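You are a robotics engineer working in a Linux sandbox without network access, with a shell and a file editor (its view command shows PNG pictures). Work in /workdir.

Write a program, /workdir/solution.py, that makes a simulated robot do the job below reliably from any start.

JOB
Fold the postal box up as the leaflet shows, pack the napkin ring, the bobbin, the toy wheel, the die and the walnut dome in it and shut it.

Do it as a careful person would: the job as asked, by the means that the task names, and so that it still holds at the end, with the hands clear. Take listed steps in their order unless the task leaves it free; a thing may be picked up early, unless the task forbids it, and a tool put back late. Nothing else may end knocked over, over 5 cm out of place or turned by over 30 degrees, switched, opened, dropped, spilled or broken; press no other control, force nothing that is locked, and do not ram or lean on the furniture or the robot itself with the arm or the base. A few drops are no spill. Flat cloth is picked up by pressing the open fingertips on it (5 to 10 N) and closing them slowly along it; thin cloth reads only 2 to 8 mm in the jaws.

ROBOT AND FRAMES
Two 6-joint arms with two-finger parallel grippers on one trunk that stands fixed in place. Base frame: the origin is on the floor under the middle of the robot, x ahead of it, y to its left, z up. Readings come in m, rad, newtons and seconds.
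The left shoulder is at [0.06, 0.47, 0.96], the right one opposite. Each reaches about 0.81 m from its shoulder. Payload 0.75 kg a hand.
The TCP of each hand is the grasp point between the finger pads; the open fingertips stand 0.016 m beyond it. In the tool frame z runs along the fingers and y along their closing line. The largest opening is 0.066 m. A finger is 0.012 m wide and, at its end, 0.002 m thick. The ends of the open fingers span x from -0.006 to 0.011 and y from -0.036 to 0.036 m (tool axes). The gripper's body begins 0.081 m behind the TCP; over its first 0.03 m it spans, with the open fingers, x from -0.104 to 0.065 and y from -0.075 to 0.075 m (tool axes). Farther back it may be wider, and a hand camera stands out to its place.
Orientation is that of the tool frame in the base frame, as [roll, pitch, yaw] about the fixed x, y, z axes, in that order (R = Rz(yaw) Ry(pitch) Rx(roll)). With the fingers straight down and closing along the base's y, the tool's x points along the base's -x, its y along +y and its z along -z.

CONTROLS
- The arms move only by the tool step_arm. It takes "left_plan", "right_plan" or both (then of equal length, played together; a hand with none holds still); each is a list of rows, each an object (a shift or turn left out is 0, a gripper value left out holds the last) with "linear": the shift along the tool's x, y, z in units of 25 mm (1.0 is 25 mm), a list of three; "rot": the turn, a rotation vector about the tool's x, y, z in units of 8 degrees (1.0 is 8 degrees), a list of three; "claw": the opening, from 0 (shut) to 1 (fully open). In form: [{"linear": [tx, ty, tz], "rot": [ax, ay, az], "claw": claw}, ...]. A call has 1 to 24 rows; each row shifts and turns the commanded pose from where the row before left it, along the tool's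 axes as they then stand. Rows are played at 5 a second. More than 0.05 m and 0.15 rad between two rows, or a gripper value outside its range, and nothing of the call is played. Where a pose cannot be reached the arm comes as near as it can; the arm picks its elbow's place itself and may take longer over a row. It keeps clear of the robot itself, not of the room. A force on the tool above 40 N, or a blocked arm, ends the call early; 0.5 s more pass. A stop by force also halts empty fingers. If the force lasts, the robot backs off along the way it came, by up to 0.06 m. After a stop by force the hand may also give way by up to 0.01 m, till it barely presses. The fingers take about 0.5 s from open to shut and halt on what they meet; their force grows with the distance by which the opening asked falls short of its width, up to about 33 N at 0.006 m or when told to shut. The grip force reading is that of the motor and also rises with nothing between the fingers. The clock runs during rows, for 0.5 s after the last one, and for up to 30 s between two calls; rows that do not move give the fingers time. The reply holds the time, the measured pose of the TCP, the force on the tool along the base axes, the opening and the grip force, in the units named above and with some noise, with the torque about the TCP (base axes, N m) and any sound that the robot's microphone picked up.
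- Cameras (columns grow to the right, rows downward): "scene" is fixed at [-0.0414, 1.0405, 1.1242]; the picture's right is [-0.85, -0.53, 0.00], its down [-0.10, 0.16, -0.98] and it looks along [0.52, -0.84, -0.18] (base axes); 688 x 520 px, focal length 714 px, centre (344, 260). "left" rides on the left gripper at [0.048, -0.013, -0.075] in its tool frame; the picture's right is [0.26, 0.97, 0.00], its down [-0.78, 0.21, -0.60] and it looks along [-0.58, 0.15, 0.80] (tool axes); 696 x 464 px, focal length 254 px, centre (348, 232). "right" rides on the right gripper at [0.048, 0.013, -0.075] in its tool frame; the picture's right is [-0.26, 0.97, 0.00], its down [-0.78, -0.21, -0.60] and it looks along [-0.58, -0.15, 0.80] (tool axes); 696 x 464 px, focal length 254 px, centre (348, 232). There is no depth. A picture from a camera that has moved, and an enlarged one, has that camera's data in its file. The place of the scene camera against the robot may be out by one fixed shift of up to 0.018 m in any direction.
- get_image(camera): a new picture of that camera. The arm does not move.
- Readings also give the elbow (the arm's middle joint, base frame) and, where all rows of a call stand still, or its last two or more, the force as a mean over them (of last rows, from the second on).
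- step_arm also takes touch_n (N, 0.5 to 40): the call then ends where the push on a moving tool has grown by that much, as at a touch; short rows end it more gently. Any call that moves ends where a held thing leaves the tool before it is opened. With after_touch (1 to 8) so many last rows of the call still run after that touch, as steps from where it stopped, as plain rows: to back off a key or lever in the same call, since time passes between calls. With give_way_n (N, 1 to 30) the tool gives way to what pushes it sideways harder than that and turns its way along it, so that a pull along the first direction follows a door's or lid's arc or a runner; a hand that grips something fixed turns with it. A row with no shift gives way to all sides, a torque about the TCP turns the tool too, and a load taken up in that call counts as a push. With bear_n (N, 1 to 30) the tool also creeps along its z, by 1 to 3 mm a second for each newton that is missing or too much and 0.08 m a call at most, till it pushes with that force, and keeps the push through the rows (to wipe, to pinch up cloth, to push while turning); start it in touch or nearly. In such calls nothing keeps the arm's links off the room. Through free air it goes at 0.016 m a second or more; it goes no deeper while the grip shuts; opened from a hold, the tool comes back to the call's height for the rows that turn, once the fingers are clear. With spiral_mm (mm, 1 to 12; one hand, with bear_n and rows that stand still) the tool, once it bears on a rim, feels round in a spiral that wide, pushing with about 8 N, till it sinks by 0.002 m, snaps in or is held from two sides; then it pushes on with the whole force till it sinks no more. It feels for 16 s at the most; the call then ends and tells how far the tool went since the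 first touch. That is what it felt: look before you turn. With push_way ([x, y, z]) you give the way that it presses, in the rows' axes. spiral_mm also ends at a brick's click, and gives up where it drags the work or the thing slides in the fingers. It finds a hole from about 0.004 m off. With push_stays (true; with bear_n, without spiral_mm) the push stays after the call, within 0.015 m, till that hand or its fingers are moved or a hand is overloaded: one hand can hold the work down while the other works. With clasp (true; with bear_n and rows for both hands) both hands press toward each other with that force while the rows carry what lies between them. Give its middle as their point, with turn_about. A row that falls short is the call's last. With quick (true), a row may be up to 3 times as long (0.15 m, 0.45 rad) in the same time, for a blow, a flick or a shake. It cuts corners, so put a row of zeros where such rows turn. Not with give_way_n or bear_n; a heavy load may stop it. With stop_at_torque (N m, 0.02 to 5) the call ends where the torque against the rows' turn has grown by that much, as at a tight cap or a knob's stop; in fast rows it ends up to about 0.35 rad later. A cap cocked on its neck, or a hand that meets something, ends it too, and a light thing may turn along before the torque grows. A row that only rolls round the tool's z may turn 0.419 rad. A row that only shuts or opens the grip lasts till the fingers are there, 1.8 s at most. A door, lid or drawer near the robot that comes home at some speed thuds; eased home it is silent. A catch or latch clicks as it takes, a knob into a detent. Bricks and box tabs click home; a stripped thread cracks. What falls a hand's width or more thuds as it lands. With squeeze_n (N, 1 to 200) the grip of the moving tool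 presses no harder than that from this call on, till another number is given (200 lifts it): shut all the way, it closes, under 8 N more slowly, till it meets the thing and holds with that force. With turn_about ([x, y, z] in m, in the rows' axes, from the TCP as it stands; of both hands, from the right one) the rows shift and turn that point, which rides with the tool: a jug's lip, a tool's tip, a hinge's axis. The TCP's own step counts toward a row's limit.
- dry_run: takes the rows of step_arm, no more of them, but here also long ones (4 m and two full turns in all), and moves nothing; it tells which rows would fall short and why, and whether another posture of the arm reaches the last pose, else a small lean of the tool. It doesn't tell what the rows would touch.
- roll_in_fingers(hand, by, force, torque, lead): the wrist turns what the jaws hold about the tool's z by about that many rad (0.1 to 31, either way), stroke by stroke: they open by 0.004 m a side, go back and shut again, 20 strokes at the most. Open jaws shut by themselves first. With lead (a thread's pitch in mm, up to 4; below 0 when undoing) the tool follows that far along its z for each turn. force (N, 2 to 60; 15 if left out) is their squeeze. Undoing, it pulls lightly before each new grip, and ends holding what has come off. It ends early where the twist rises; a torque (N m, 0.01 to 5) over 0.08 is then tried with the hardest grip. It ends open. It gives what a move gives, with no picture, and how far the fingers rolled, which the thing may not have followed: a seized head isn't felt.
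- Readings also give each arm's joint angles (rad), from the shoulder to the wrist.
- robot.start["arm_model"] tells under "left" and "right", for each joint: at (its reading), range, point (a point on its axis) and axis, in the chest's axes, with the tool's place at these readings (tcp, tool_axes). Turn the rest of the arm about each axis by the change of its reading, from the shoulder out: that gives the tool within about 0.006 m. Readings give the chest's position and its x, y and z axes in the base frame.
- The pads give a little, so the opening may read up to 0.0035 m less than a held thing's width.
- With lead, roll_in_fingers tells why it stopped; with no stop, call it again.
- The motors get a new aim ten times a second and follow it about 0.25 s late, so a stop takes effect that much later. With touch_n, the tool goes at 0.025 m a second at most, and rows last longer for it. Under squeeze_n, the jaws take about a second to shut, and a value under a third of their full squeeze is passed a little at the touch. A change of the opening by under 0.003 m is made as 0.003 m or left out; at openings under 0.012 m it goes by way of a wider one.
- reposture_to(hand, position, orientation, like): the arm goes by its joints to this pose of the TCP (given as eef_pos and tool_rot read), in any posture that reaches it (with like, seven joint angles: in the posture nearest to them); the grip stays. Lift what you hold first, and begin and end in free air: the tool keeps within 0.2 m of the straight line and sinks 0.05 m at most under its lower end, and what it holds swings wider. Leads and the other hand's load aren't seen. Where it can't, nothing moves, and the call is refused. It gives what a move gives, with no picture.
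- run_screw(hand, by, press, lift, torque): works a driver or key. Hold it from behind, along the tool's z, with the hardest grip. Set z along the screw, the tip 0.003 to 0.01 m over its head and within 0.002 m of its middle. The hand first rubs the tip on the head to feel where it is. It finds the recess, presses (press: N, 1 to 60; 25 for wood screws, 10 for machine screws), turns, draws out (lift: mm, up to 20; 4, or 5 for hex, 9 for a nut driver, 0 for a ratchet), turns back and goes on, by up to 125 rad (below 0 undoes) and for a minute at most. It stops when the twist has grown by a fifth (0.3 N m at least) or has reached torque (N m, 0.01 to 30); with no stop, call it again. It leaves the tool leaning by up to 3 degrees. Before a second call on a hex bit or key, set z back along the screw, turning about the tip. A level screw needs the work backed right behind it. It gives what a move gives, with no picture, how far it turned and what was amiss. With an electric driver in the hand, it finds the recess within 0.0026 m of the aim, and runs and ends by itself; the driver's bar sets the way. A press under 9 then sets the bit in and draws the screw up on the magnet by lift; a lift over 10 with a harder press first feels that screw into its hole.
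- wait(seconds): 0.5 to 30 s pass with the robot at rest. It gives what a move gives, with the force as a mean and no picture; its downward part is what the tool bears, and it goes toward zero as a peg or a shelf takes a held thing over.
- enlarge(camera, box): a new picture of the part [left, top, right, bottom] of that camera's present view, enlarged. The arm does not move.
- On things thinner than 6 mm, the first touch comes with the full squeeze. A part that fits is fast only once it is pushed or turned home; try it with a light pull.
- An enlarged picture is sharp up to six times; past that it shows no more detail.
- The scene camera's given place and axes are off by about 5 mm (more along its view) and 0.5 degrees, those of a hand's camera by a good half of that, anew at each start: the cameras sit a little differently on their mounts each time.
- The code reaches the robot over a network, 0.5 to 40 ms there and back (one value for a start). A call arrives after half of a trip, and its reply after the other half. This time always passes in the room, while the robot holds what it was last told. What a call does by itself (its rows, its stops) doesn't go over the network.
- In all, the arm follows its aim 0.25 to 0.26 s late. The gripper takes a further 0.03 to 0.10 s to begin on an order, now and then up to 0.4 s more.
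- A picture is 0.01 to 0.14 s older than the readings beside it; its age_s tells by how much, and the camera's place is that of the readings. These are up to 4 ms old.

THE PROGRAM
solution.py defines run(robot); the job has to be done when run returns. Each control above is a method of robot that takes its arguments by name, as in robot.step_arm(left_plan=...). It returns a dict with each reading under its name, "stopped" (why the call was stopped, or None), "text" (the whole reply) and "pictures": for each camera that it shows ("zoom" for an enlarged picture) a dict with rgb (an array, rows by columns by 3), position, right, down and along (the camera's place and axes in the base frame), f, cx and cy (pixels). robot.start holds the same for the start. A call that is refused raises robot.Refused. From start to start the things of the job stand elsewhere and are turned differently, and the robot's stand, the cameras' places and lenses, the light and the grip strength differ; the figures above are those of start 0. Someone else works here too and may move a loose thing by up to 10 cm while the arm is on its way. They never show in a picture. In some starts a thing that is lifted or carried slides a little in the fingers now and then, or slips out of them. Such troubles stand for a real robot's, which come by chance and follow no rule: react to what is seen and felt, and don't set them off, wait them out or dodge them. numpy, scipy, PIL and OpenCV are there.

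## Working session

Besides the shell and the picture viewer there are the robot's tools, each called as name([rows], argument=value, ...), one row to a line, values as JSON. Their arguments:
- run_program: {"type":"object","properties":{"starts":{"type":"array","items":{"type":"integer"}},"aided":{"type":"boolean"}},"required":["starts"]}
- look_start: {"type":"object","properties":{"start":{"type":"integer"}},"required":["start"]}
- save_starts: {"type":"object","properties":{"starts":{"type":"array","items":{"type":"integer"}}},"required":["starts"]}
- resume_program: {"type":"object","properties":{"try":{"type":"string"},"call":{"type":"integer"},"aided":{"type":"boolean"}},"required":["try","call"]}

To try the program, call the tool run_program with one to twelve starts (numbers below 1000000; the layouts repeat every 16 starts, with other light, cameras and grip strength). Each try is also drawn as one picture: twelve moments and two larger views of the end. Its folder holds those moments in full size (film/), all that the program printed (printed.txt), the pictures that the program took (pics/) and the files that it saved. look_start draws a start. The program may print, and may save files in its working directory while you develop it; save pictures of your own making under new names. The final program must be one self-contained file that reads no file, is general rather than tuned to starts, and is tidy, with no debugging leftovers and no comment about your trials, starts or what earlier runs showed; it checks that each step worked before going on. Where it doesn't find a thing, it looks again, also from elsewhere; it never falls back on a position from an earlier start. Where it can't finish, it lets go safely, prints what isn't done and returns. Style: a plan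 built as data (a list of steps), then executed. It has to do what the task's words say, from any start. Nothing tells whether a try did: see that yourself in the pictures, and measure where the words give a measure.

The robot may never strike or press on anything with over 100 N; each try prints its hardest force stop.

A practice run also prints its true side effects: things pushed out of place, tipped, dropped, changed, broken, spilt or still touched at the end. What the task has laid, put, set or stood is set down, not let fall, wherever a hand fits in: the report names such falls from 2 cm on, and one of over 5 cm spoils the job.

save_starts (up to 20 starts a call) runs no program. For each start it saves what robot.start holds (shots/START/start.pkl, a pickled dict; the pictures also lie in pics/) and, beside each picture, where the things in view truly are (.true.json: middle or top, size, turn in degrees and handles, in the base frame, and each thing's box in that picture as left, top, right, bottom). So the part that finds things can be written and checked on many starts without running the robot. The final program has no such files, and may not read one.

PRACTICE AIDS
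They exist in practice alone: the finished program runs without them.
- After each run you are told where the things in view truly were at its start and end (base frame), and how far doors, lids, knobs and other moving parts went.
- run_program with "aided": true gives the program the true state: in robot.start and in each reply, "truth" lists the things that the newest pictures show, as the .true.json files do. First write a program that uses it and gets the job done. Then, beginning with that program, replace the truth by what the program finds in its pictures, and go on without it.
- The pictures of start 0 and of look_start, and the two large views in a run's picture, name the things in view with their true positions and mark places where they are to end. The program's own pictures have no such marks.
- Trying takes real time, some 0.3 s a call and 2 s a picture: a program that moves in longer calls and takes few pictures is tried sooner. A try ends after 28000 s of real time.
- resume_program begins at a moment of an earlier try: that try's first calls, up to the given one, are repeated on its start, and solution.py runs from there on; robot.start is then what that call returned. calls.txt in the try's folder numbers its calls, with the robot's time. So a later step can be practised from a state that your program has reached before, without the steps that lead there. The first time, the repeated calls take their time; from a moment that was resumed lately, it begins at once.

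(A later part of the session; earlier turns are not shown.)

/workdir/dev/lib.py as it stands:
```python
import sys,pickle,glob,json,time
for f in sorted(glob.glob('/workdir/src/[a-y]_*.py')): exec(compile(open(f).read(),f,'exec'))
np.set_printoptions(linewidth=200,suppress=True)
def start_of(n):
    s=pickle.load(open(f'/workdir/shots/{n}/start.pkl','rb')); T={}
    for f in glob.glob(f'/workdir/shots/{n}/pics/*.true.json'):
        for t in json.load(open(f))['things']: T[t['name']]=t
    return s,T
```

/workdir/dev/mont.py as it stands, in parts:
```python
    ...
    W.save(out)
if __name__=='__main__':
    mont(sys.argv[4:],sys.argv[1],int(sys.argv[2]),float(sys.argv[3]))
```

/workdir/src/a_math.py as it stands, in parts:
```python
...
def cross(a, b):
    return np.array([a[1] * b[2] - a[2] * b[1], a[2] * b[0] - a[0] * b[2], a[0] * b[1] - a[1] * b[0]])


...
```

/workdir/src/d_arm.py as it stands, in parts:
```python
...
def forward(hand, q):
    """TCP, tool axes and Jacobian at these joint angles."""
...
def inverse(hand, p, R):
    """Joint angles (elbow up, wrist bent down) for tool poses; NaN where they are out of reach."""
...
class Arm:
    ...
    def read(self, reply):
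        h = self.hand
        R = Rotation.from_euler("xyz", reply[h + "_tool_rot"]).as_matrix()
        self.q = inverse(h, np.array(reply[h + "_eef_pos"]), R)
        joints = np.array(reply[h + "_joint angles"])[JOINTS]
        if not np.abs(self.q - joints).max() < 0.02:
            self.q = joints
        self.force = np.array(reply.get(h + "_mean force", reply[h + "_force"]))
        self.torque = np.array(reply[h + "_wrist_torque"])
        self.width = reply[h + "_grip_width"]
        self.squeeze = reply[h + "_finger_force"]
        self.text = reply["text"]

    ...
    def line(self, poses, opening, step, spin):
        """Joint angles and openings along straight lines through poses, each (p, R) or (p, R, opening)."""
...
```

```bash
cd /workdir; cat > dev/o.sh <<'E'
#!/bin/bash
# o.sh run [exclude-regex]
for f in /workdir/runs/$1*/out.txt; do echo "== $f"; grep -Ev "look [lr].*good (1.00|0.9)${2:+|$2}" $f | sed -E 's/ [rl] tips//; s/\. /  /g; s/\.\]/]/g; s/  +/ /g; s/\[ /[/g; s/ \]/]/g' | cut -c1-${W:-150}; done
E
chmod +x dev/o.sh; dev/o.sh 067 'roll|pry (27|36|44)|^left|^right'
```

```text
== /workdir/runs/067_start1/out.txt
 T 3 {box: (0.262, -0.194, 30.0, 0), napkin ring: (0.415, 0.015, 0.754, 0), bobbin: (0.496, 0.049, 0.756, 0), toy wheel: (0.463, -0.054, 0.75, 0), die
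 doubt 1.4 7 look l n 285 good 0.75 dx [-8.5 2.8 -6.1] err [3 3.8] 0.5 
MARK 7 15s 8s [0] fold the right side to 24 degrees
 route from [0.053 0.322] 31 -> [0.3 0.34] 47 right cost 0.16 score 1.14 {'most': 44} (1, -10)
 T 12 {napkin ring: (0.511, -0.003, 0.754, 0)}
 18 took napkin ring: [309.2 57.5 11.3] [328.9 22.6 11.7] lag [-3.9 0 -3.8] F [-3 -1 2] w 40.1/0.0 sq 16
 25 left napkin ring: [285.7 -150 75.2] [238.2 -162.1 75.7] lag [2.4 0.3 2.3] F [-0 0 -3] w 49.0/49.1 sq 0
 route from [0.053 0.322] 31 -> [0.3 0.34] 47 right cost 0.16 score 1.14 {'most': 44} (1, -10)
 T 27 {napkin ring: (0.568, -0.196, 0.754, 0)}
 30 took toy wheel: [261.2 25.3 2.6] [223 15.5 2.7] lag [1.8 -0.8 3] F [-0 -1 3] w 39.4/0.0 sq 16
 37 left toy wheel: [-133 -152.8 78] [-133 -201.3 78] lag [-0.7 0 -2.4] F [-0 1 -4] w 48.5/48.4 sq 0
 route from [0.053 0.322] 31 -> [0.3 0.34] 47 right cost 0.16 score 1.14 {'most': 44} (1, -10)
 T 40 {toy wheel: (0.231, -0.416, 0.75, 0)}
 43 took bobbin: [331.8 106.9 18.2] [331.6 76.2 18.3] lag [-1.1 -1 -0] F [-3 -2 1] w 30.7/0.0 sq 17
 49 left bobbin: [346.3 -157.1 86.4] [318 -184.8 86.7] lag [0.8 1 1.6] F [-1 -0 -2] w 39.6/39.7 sq 0
 route from [0.053 0.322] 31 -> [0.3 0.34] 47 right cost 0.16 score 1.14 {'most': 44} (1, -10)
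 T 51 {bobbin: (0.63, -0.176, 0.756, 0)}
 54 took walnut dome: [326.7 -50.9 9.7] [317 -88 9.5] lag [-3.5 -2.4 -3.5] F [-1 -0 2] w 38.4/0.0 sq 17
 60 left walnut dome: [351.6 -78.4 75.5] [338.9 -124 75.4] lag [-0.5 0.4 0.6] F [3 1 -2] w 47.3/47.4 sq 0
 route from [0.053 0.322] 31 -> [0.3 0.34] 47 right cost 0.16 score 1.14 {'most': 44} (1, -10)
Trying to fold the right side to 24 degrees: there is no room to stand the die.
 T 65 {walnut dome: (0.609, -0.114, 0.754, 0)}
 route from [0.053 0.321] 30 -> [0.3 0.34] 47 right cost 0.16 score 1.14 {'most': 44} (1, -10)
Trying to fold the right side to 24 degrees: there is no room to stand the die.
 route from [0.053 0.321] 30 -> [0.3 0.34] 47 right cost 0.16 score 1.14 {'most': 44} (1, -10)
Trying to fold the right side to 24 degrees: there is no room to stand the die.
Traceback (most recent call last):
 File "/workdir/dev/rig.py", line 99, in go
 OPT['step']=k; OPT['level']=levels.get(k,1); mark(w,k,plan[k].what); carry_out(w,P,plan[k:])
 ~~~~~~~~~^^^^^^^^^^^^^^
 File "/workdir/src/m_run.py", line 40, in carry_out
 world.find_box()
 ~~~~~~~~~~~~~~^^
 File "/workdir/dev/rig.py", line 70, in find_box
 if OPT['fails']>OPT.get('maxfails',2): raise SystemExit
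 ^^^^^^^^^^^^^^^^
SystemExit
== /workdir/runs/067_start5/out.txt
 T 3 {box: (0.314, -0.273, 40.0, 0), napkin ring: (0.455, 0.01, 0.754, 0), bobbin: (0.572, -0.046, 0.756, 0), toy wheel: (0.501, -0.078, 0.75, 0), die
MARK 7 16s 8s [0] fold the right side to 24 degrees
 route from [0.028 0.418] 40 -> here right cost 0.06 score 1.24 {'most': 44} (1, 10)
 16 down: [-0.8 127 -1.5] [0.1 61.6 1.5] lag [0.3 1.1 0.8] F [-6 -3 27] w 65.5/66.0 sq 0
 18 pry 1 59.0: [-0.4 125.6 2.2] [0 66.6 1.1] lag [0.2 0 1.3] F [1 6 23] w 59.0/52.5 sq 15
 19 pry 9 58.2: [0.1 124.5 9.7] [0.4 66.6 1.1] lag [-0.2 -0.1 1.6] F [0 6 24] w 58.5/49.4 sq 16
 20 pry 18 57.8: [0.3 121.2 18.8] [0.5 66.6 1.6] lag [-0.4 0.3 1.4] F [-4 5 31] w 57.3/49.4 sq 12
 T 27 {right side: 20, right back ear: -1, box: (0.312, -0.27, 40.0, 0)}
 route from [0.031 0.417] 40 -> here right cost 0.06 score 1.24 {'most': 44} (1, 10)
 36 down: [-0.8 125.3 -1.5] [-0.5 60 1.3] lag [0.6 0.9 0.9] F [-8 -4 28] w 65.3/66.0 sq 0
 38 pry 1 59.0: [-0.5 124.3 1.5] [0.1 65.3 0.9] lag [0.2 -0.2 1.8] F [-2 6 25] w 59.0/50.3 sq 9
 39 pry 9 57.3: [0 122.2 9.4] [0.6 65.5 1] lag [-0.3 -0.3 1.7] F [-3 5 25] w 57.3/50.3 sq 9
 40 pry 18 54.4: [0.2 117.3 17.5] [0.7 65.3 1.5] lag [-0.4 -0.2 1.6] F [-6 4 32] w 54.5/47.2 sq 6
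 T 48 {right side: 76, right back ear: -22, box: (0.311, -0.266, 40.0, 0)}
MARK 48 98s 55s [1] fold the right lid wing to 50 degrees
 route from [0.033 0.413] 40 -> [0.25 0.415] 40 right cost 0.06 score 1.18 {'most': 44} (1, 10)
 T 53 {right side: 75}
 56 took napkin ring: [306.5 123.9 4.5] [268.8 110.3 4.5] lag [0.8 -0.3 2.1] F [-0 -2 3] w 40.0/0.0 sq 16
 62 left napkin ring: [320.1 189.2 73.7] [279.9 161.3 73.3] lag [-0.5 -1.8 3.2] F [-0 0 -2] w 49.0/49.0 sq 0
 route from [0.033 0.413] 40 -> [0.25 0.415] 40 right cost 0.06 score 1.18 {'most': 44} (1, 10)
 T 67 {right side: 74, right back ear: -19, napkin ring: (0.43, 0.066, 0.754, 0)}
 70 took toy wheel: [273.3 36.8 1.7] [256.6 1.2 1.9] lag [2.3 1.9 3.8] F [-2 0 1] w 39.3/0.0 sq 19
 76 left toy wheel: [205.6 173 72.3] [185 129.3 72.3] lag [0.9 -1.1 3.3] F [-1 -1 -3] w 48.3/48.3 sq 0
 route from [0.033 0.413] 40 -> [0.25 0.415] 40 right cost 0.06 score 1.18 {'most': 44} (1, 10)
 T 78 {right side: 72, toy wheel: (0.364, -0.024, 0.75, 0)}
 81 took walnut dome: [269.2 -59.2 4.6] [244.6 -88.3 4.7] lag [-0.5 2.8 0.9] F [-2 0 1] w 38.2/0.0 sq 18
 87 left walnut dome: [133.7 177.3 75.2] [103.1 141.2 75.3] lag [1.5 -0.6 0.3] F [-0 -1 -3] w 47.3/47.2 sq 0
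 route from [0.033 0.413] 40 -> [0.25 0.415] 40 right cost 0.06 score 1.18 {'most': 44} (1, 10)
 T 89 {right side: 70, walnut dome: (0.296, -0.066, 0.754, 0)}
 92 took bobbin: [358.1 7 20.3] [337.2 -17.8 20.2] lag [-1 1 -1] F [-6 -1 2] w 32.5/0.0 sq 19
 98 left bobbin: [257.5 -183.2 82.4] [216.1 -186.7 82.9] lag [2 1.2 6.6] F [-1 1 -3] w 41.5/41.5 sq 0
 route from [0.033 0.413] 40 -> [0.25 0.415] 40 right cost 0.06 score 1.18 {'most': 44} (1, 10)
 T 101 {right side: 68, bobbin: (0.608, -0.248, 0.756, 0)}
 104 took die: [348.2 -37.2 8.3] [349.6 -66.5 8.2] lag [0 0.6 1.4] F [-6 1 2] w 29.3/0.0 sq 15
 110 left die: [323.1 -140 75.9] [307.1 -174.6 75.7] lag [0.3 0.1 3.9] F [1 -1 -2] w 38.2/38.3 sq 0
 route from [0.033 0.413] 40 -> [0.25 0.415] 40 right cost 0.06 score 1.18 {'most': 44} (1, 10)
 T 113 {right side: 64, right back ear: -11, die: (0.65, -0.184, 0.755, 0)}
 STOP 119 stopped in row 4 (right hand): the force on the tool passed its limit at 40 N (the readings are from after the stop); th
Trying to fold the right lid wing to 50 degrees: the right arm was stopped in row 4 (right hand): the force on the tool passed its limit at 40 N (the 
 T 124 {right side: 43, right back ear: -4, box: (0.322, -0.259, 39.0, 0)}
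 route from [0.045 0.414] 40 -> [0.25 0.415] 40 right cost 0.06 score 1.18 {'most': 44} (1, 10)
 131 took toy wheel: [201.6 150.8 3.1] [163.5 157.3 3] lag [-0.1 -1.2 2.5] F [0 -1 4] w 38.7/0.0 sq 19
 137 left toy wheel: [382.9 192.5 74.3] [338 176 74.3] lag [-0.6 -2.3 1.3] F [1 0 -3] w 47.8/47.7 sq 0
 route from [0.045 0.414] 40 -> [0.25 0.415] 40 right cost 0.06 score 1.18 {'most': 44} (1, 10)
 T 140 {toy wheel: (0.484, 0.114, 0.75, 0)}
 146 drag: [50.1 3 0.1] [-6.9 3.5 0.2] lag [1.6 1.8 1.4] F [-13 0 20] w 57.0/56.0 sq 4
 147 drag: [101.3 9.5 0.6] [44.5 9.3 0.1] lag [-0.9 -0.1 1.2] F [-9 -1 11] w 56.8/56.0 sq 2
 148 drag: [149.3 13.5 0.2] [92.3 13.3 0] lag [-0.4 0.2 1.4] F [-10 -0 13] w 57.0/56.0 sq 3
 149 drag: [195.4 17.6 -0.2] [138.6 17.4 -0.1] lag [1.9 0.3 1.7] F [-10 -0 14] w 56.8/56.0 sq 2
 T 152 {right side: 42, box: (0.457, -0.128, 36.0, 0)}
 SYNC place
 route from [0.233 0.419] 37 -> [0.275 0.415] 36 right cost 0.00 score 1.30 {'most': 44} (1, 0)
 157 took walnut dome: [-74.2 147.5 2.3] [-112.4 142.2 2.4] lag [2.2 0.9 3.2] F [-1 -1 1] w 38.5/0.0 sq 16
 164 left walnut dome: [-301.1 -152.1 78.4] [-319.4 -108.2 78.2] lag [2.1 -0.2 -2.7] F [-0 0 -4] w 47.5/47.5 sq 0
 route from [0.233 0.419] 37 -> [0.275 0.415] 36 right cost 0.00 score 1.30 {'most': 44} (1, 0)
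 T 166 {walnut dome: (0.29, -0.419, 0.754, 0)}
 171 drag: [34.4 5.5 0.2] [-23.1 6.5 0.2] lag [0.9 3.7 1.3] F [-15 -2 22] w 57.5/56.0 sq 4
 T 174 {front wall: 1, box: (0.485, -0.102, 35.0, 0)}
 route from [0.271 0.419] 36 -> here right cost 0.00 score 1.30 {'most': 44} (1, 0)
 182 down: [-212.1 115.5 -2.7] [-211.7 50 0.2] lag [0.8 0.3 1] F [-5 -5 38] w 65.5/66.0 sq 0
 184 pry 1 60.2: [-211.5 112.8 1.3] [-211.5 52.6 -0] lag [0.5 -0.5 1.3] F [-2 7 23] w 60.2/51.7 sq 18
 185 pry 9 59.1: [-211.4 110.9 9.5] [-211.3 52.4 0.6] lag [0.4 -0.4 0.9] F [-3 7 26] w 59.2/51.7 sq 19
 186 pry 18 56.8: [-211.1 107.4 18] [-211.1 53 0.8] lag [0.1 -1.1 1] F [-3 6 26] w 57.0/48.6 sq 14
 T 195 {right lid wing: 43, right back ear: -5, box: (0.494, -0.105, 39.0, 0)}
 route from [0.273 0.426] 39 -> here right cost 0.00 score 1.30 {'most': 44} (1, 0)
 203 down: [-212.2 108.2 -2.6] [-211.9 42.8 0.3] lag [1 0.1 0.7] F [-8 -3 25] w 65.5/66.0 sq 0
 T 213 {right lid wing: 95}
MARK 213 411s 244s [2] fold the lid flap to 50 degrees
 route from [0.276 0.427] 39 -> here right cost 0.06 score 1.24 {'most': 44} (1, -10)
 222 down: [-328.7 0.1 -1.1] [-263.8 -0.6 2.2] lag [-1.2 0.2 -0.3] F [3 1 23] w 65.0/66.0 sq 0
 STOP 223 stopped in row 1 (right hand): the force on the tool passed its limit at 42 N (the readings are from after the stop); th
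 227 pry 3 52.7: [-323.5 -0.4 4.1] [-274.1 -0.3 1.1] lag [0.6 0.2 0.7] F [-15 2 32] w 49.5/46.7 sq 8
 STOP 228 stopped in row 3 (right hand): the force on the tool passed its limit at 40 N (the readings are from after the stop); th
Trying to fold the lid flap to 50 degrees: the right arm was stopped in row 3 (right hand): the force on the tool passed its limit at 40 N (the readin
 T 233 {back wall: -1, front wall: 0, right lid wing: 94, box: (0.502, -0.098, 39.0, 0)}
 route from [0.286 0.427] 39 -> here right cost 0.00 score 1.30 {'most': 44} (-1, 0)
 T 236 {lid flap: 3}
 241 down: [-264.7 -0.5 0.3] [-330.7 -0.3 -2.7] lag [0.2 0.4 0.5] F [2 -1 33] w 66.0/66.0 sq 0
 STOP 242 stopped in row 1 (right hand): the force on the tool passed its limit at 42 N (the readings are from after the stop); th
 246 pry 1 52.7: [-275.6 -0.4 -0.2] [-324.4 -0.3 1.3] lag [1.2 0.3 0.8] F [-11 1 25] w 48.8/46.7 sq 8
 247 pry 9 47.6: [-275 -0.5 0.2] [-322.3 -0.6 8] lag [2.6 0.5 0.6] F [-17 0 32] w 48.0/41.6 sq 14
 248 pry 18 45.5: [-272 -0.2 0.4] [-316.4 -0.4 14.6] lag [0.1 0.3 0.8] F [-17 1 34] w 46.7/38.5 sq 13
 STOP 249 stopped in row 3 (right hand): the force on the tool passed its limit at 40 N (the readings are from after the stop); th
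Trying to fold the lid flap to 50 degrees: the right arm was stopped in row 3 (right hand): the force on the tool passed its limit at 40 N (the readin
Traceback (most recent call last):
 File "/workdir/dev/rig.py", line 99, in go
 OPT['step']=k; OPT['level']=levels.get(k,1); mark(w,k,plan[k].what); carry_out(w,P,plan[k:])
 ~~~~~~~~~^^^^^^^^^^^^^^
 File "/workdir/src/m_run.py", line 40, in carry_out
 world.find_box()
 ~~~~~~~~~~~~~~^^
 File "/workdir/dev/rig.py", line 70, in find_box
 if OPT['fails']>OPT.get('maxfails',2): raise SystemExit
 ^^^^^^^^^^^^^^^^
SystemExit
```

```bash
cd /workdir; cat > dev/reg.py <<'E'
from lib import *
def load(runs):
    D=[]
    for f in sum([sorted(glob.glob(f'/workdir/runs/{r}*/log.pkl')) for r in runs],[]):
        last={}
        for e in pickle.load(open(f,'rb')):
            h=e['h']; r=e['r']; q=inverse(h,np.array(r[h+'_eef_pos']),Rotation.from_euler('xyz',r[h+'_tool_rot']).as_matrix()); J=forward(h,q)[2]
            F=np.r_[r[h+'_force'],r[h+'_wrist_torque']]; tau=-J.T@F
            if h in last and not r['stopped']: D.append(dict(q=q,tau=tau,lag=e['aim']-q,dq=q-last[h],sense=e['sense'],F=F,h=h,by=e['by'],n=e['n'],f=f,J=J))
            last[h]=q
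    return D
if __name__=='__main__':
    D=load(sys.argv[1:]); A={k:np.array([d[k] for d in D]) for k in('q','tau','lag','dq','sense','F')}; print(len(D))
    import matplotlib; matplotlib.use('Agg'); import matplotlib.pyplot as plt
    fig,ax=plt.subplots(2,3,figsize=(16,9))
    for j,a in enumerate(ax.flat):
        s=np.where((np.abs(A['dq'][:,j])>.004)&(np.sign(A['dq'][:,j])==A['sense'][:,j]),A['sense'][:,j],0); P=A['F'][:,2]>9
        for v,c in((1,'r'),(-1,'b'),(0,'.6')):
            for pr,m in((0,'.'),(1,'x')): k=(s==v)&(P==pr); a.plot(A['tau'][k,j],A['lag'][k,j]*1e3,m,color=c,ms=5)
        x=np.array([A['tau'][:,j].min(),A['tau'][:,j].max()]); a.plot(x,x/STIFFNESS[j]*1e3,'k'); a.grid(); a.set_title(f'joint {j}')
    plt.tight_layout(); plt.savefig('/tmp/m.png',dpi=80)
E
python3 dev/reg.py 066 067
```

```text
317Traceback (most recent call last):
  File "/workdir/dev/reg.py", line 14, in <module>
    import matplotlib; matplotlib.use('Agg'); import matplotlib.pyplot as plt
    ^^^^^^^^^^^^^^^^^
ModuleNotFoundError: No module named 'matplotlib'
```

View /tmp/m.png

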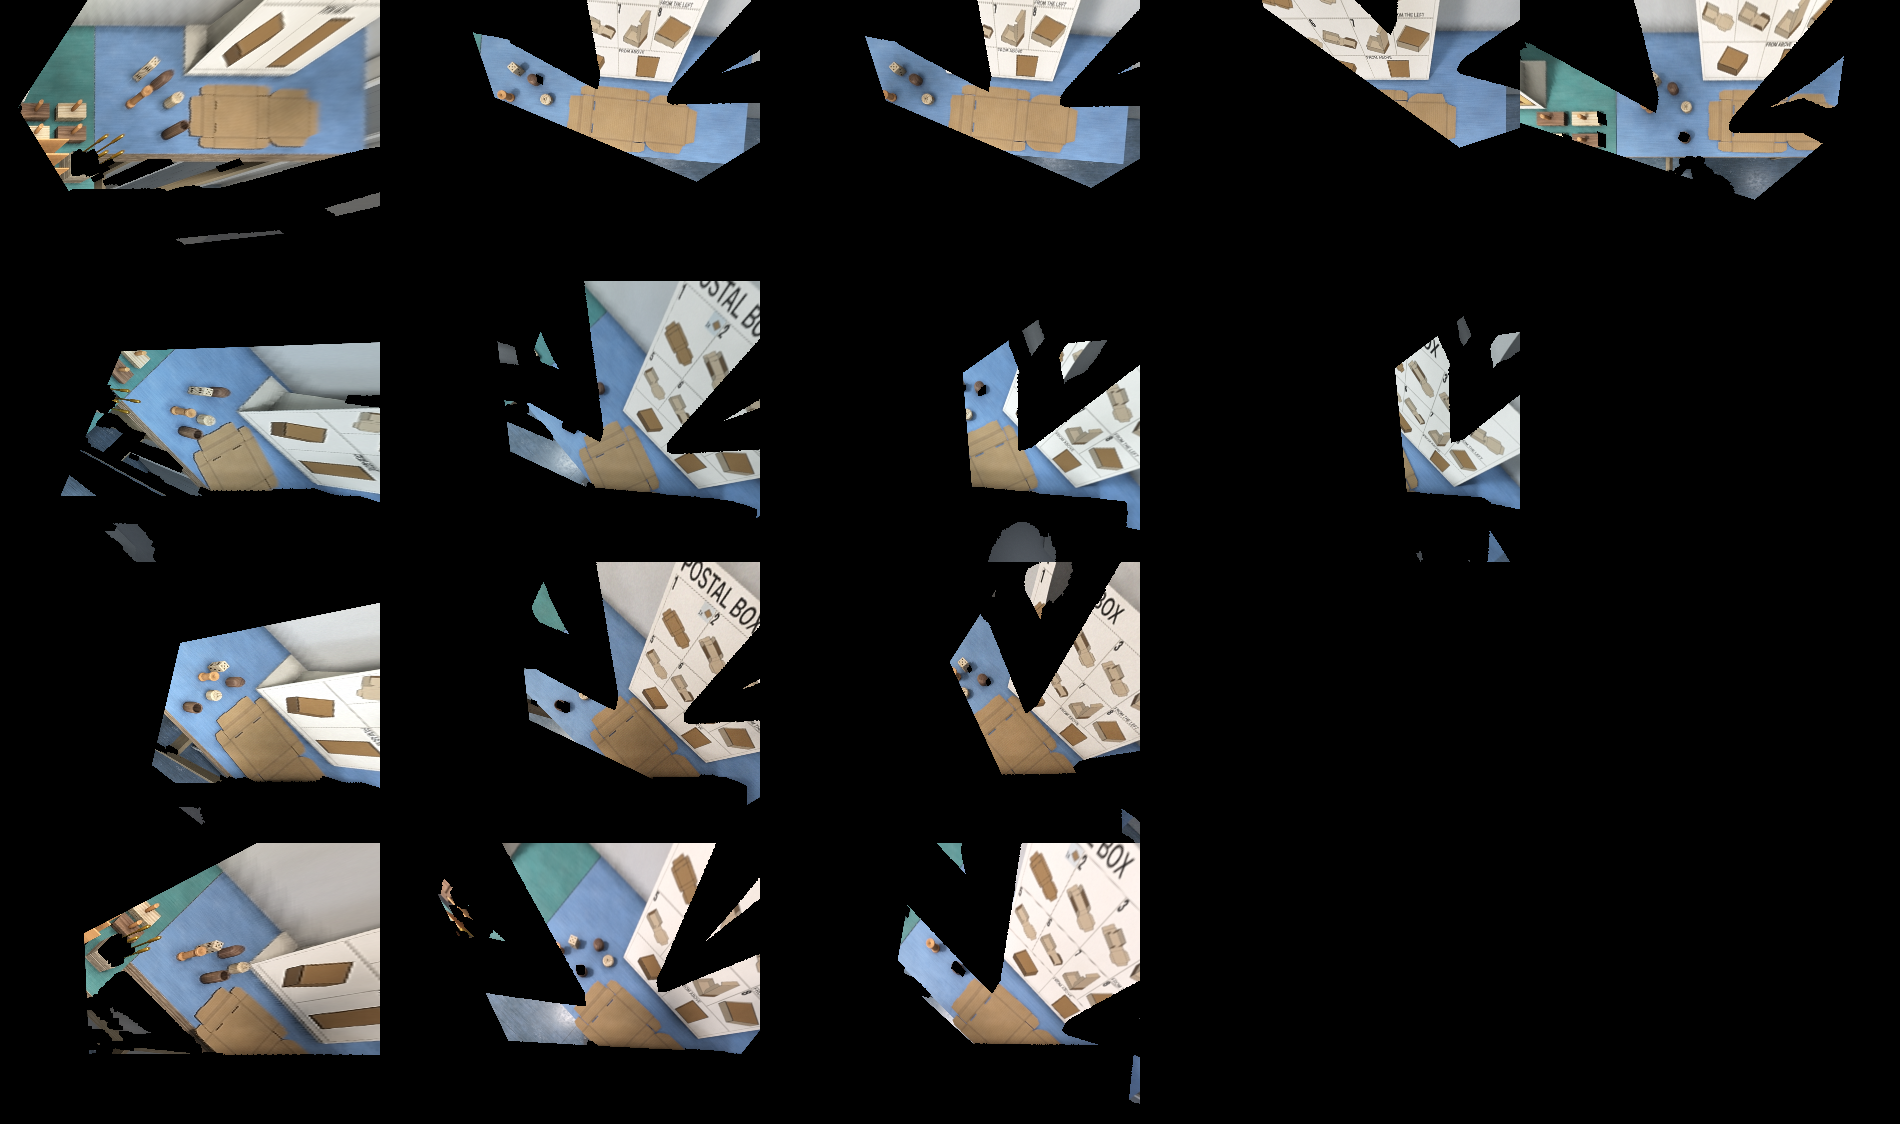

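```bash
cd /workdir; cat > dev/plot.py <<'E'
import numpy as np, cv2
def plot(sets,title='',size=(430,340),line=None):
    im=np.full((size[1],size[0],3),255,'u1'); X=np.concatenate([s[0] for s in sets]); Y=np.concatenate([s[1] for s in sets])
    x0,x1,y0,y1=X.min(),X.max(),Y.min(),Y.max(); f=lambda x,y:(int(35+(x-x0)/(x1-x0+1e-9)*(size[0]-45)),int(size[1]-20-(y-y0)/(y1-y0+1e-9)*(size[1]-40)))
    def ticks(a,b):
        s=10**np.floor(np.log10((b-a)/3+1e-9)); s*=1 if (b-a)/s<8 else 2 if (b-a)/s<16 else 5; return np.arange(np.ceil(a/s),b/s)*s
    for t in ticks(x0,x1): cv2.line(im,f(t,y0),f(t,y1),(220,)*3); cv2.putText(im,f'{t:g}',(f(t,y0)[0]-8,size[1]-5),0,.35,(0,0,0))
    for t in ticks(y0,y1): cv2.line(im,f(x0,t),f(x1,t),(220,)*3); cv2.putText(im,f'{t:g}',(2,f(x0,t)[1]+4),0,.35,(0,0,0))
    if line: cv2.line(im,f(x0,x0*line),f(x1,x1*line),(0,0,0))
    for x,y,c,m in sets:
        for a,b in zip(x,y): cv2.drawMarker(im,f(a,b),c,cv2.MARKER_TILTED_CROSS,7) if m else cv2.circle(im,f(a,b),1,c,-1)
    cv2.putText(im,title,(40,14),0,.45,(0,0,0)); return im
E
python3 - <<'E'
p='/workdir/dev/reg.py'; s=open(p).read(); s=s[:s.index('    import matplotlib')]+'''    from plot import plot; ims=[]
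    for j in range(6):
        s=np.where((np.abs(A['dq'][:,j])>.004)&(np.sign(A['dq'][:,j])==A['sense'][:,j]),A['sense'][:,j],0); P=A['F'][:,2]>9; sets=[]
        for v,c in((0,(160,)*3),(1,(0,0,255)),(-1,(255,0,0))):
            for pr in(0,1): k=(s==v)&(P==pr); sets.append((A['tau'][k,j],A['lag'][k,j]*1e3,c,pr))
        ims.append(plot(sets,f'joint {j}',line=1e3/STIFFNESS[j]))
    cv2.imwrite('/tmp/m.png',np.vstack([np.hstack(ims[:3]),np.hstack(ims[3:])]))
'''
open(p,'w').write(s)
E
python3 dev/reg.py 066 067
```

```text
317
```

View /tmp/m.png

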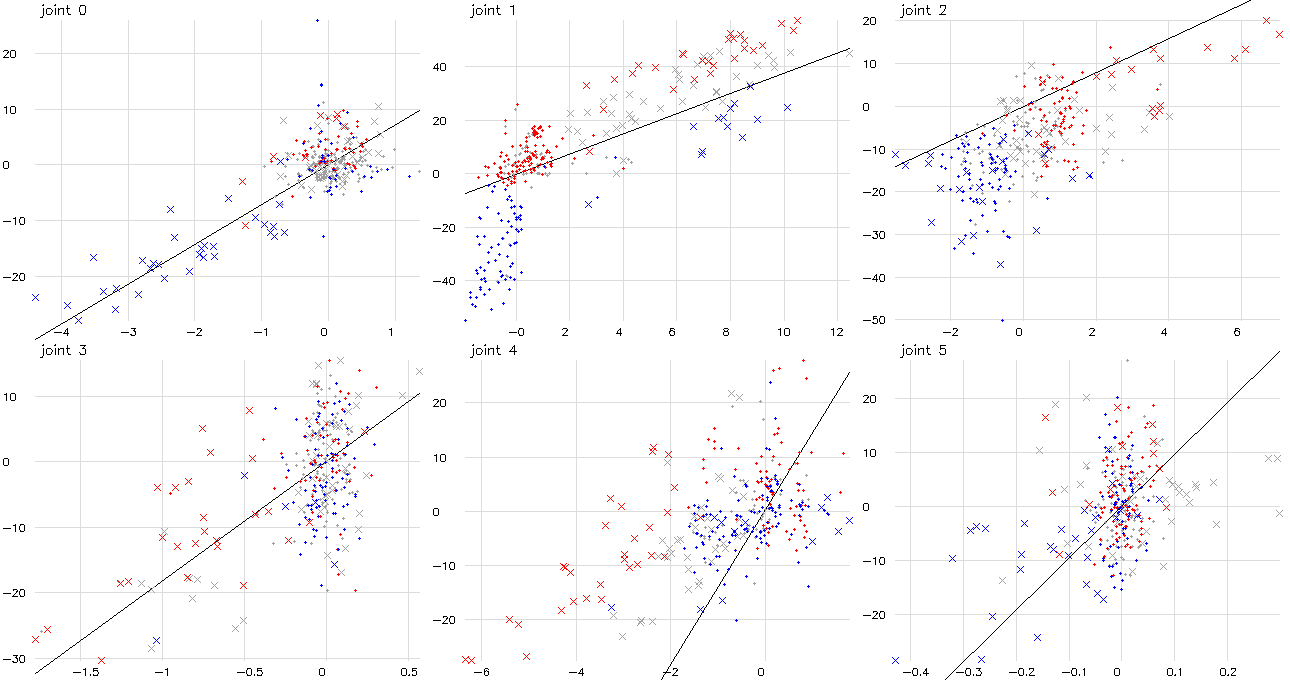

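```bash
cd /workdir; cat > dev/reg2.py <<'E'
from reg import *
D=load(sys.argv[1:]); A={k:np.array([d[k] for d in D]) for k in('q','tau','lag','dq','sense','F','J')}
def grav(d,m):
    q=d['q']; h=d['h']; p,R,J=forward(h,q); 
    el=.06*np.cos(q[1])+.3*np.sin(q[1]); fo=.3*np.sin(q[1]+q[2])
    hand=J.T@np.r_[-UP,cross(-.1*R[:,2],-UP)]           # unit weight at the hand's middle
    return hand*m[0]+np.array([0,el+fo*.5,fo*.5,0,0,0])*m[1]+np.array([0,el*.6,0,0,0,0])*m[2]
G=np.array([[grav(d,e) for e in np.eye(3)] for d in D])   # torque that gravity puts on the joint
fs=sorted({d['f']+d['h'] for d in D}); grp=np.array([fs.index(d['f']+d['h']) for d in D]); P=A['F'][:,2]>9
m=np.array([13,10,8.])
for j in range(6):
    k=(np.abs(A['dq'][:,j])>.004)&(np.sign(A['dq'][:,j])==A['sense'][:,j]); s=A['sense'][k,j]; g=(G[k,:,j]@m); t=A['tau'][k,j]; y=A['lag'][k,j]*1e3
    def f(x): return x[0]*t+x[1]*g+s*(x[2]+x[3]*np.abs(g-t))+x[4:][grp[k]]-y
    r=least_squares(lambda x:np.r_[f(x),x[4:]*.3],np.zeros(4+len(fs)),loss='soft_l1',f_scale=4); e=f(r.x)
    print(j,k.sum(),'per Nm %.2f sag %.2f f0 %.1f mu %.2f'%tuple(r.x[:4]),'off',r.x[4:].round(),'rms free %.1f pressed %.1f'%(e[~P[k]].std(),e[P[k]].std()),'G',g.min().round(1),g.max().round(1))
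E
python3 dev/reg2.py 066 067
```

```text
0 130 per Nm 4.46 sag -1.06 f0 1.3 mu 2.08 off [15. -2.  6. -1.  4.  1.] rms free 4.8 pressed 3.8 G 0.0 0.0
1 226 per Nm 5.25 sag -1.75 f0 11.2 mu 0.56 off [-7.  5. -8.  6.  5.  8.] rms free 6.3 pressed 5.7 G 3.1 13.9
2 187 per Nm 1.61 sag -0.78 f0 10.7 mu -1.19 off [-4. -3. -0. -7. -5. -9.] rms free 7.0 pressed 7.2 G 1.8 6.1
3 171 per Nm 15.93 sag 3.37 f0 1.0 mu 2.98 off [ -8.  -6. -17.  -1.  -2.   2.] rms free 5.7 pressed 6.7 G -0.8 0.8
4 228 per Nm 3.38 sag 1.65 f0 2.9 mu -0.45 off [-6. -1. -7.  2. -0.  3.] rms free 6.5 pressed 6.9 G -0.9 0.7
5 194 per Nm 26.30 sag -348.78 f0 1.0 mu 27.91 off [14.  4.  7. -1.  5. -0.] rms free 6.8 pressed 8.0 G -0.0 0.0
```

```bash
cd /workdir; ls; wc -l src/*.py dev/*.py; cat solution.py
```

```text
dev
pics
runs
shots
solution.py
src
start0
summ.py
    65 src/a_math.py
    94 src/b_card.py
   181 src/c_vision.py
   244 src/d_arm.py
   136 src/e_space.py
   214 src/f_world.py
    44 src/g_survey.py
   289 src/i_fold.py
   258 src/j_two.py
   167 src/k_items.py
   256 src/l_plan.py
    42 src/m_run.py
    73 dev/base.py
    17 dev/cal1.py
    34 dev/cal2.py
    21 dev/cal3.py
   141 dev/card.py
    21 dev/dry.py
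    29 dev/env1.py
    68 dev/exp.py
     6 dev/fake.py
    54 dev/fing1.py
     7 dev/fl.py
    44 dev/geo1.py
    13 dev/geo2.py
    23 dev/geo3.py
    26 dev/id.py
    26 dev/id2.py
     7 dev/id3.py
    18 dev/jl.py
     7 dev/jl2.py
     8 dev/lib.py
    13 dev/mont.py
    15 dev/mount.py
    12 dev/plot.py
   132 dev/prim.py
    31 dev/prim2.py
    82 dev/prim3.py
   100 dev/prim4.py
    57 dev/prim5.py
    33 dev/prim6.py
   138 dev/prim7.py
   133 dev/prim8.py
    20 dev/reg.py
    15 dev/reg2.py
   103 dev/rig.py
    17 dev/stand.py
  3534 total
import sys; sys.path.insert(0,'/workdir/dev')
from rig import *
def run(robot):
    w,k=begin(robot); truth_survey(w); p=make_plan(); go(w,k,plan=[p[0],p[14],p[18],p[16],p[3]])
```

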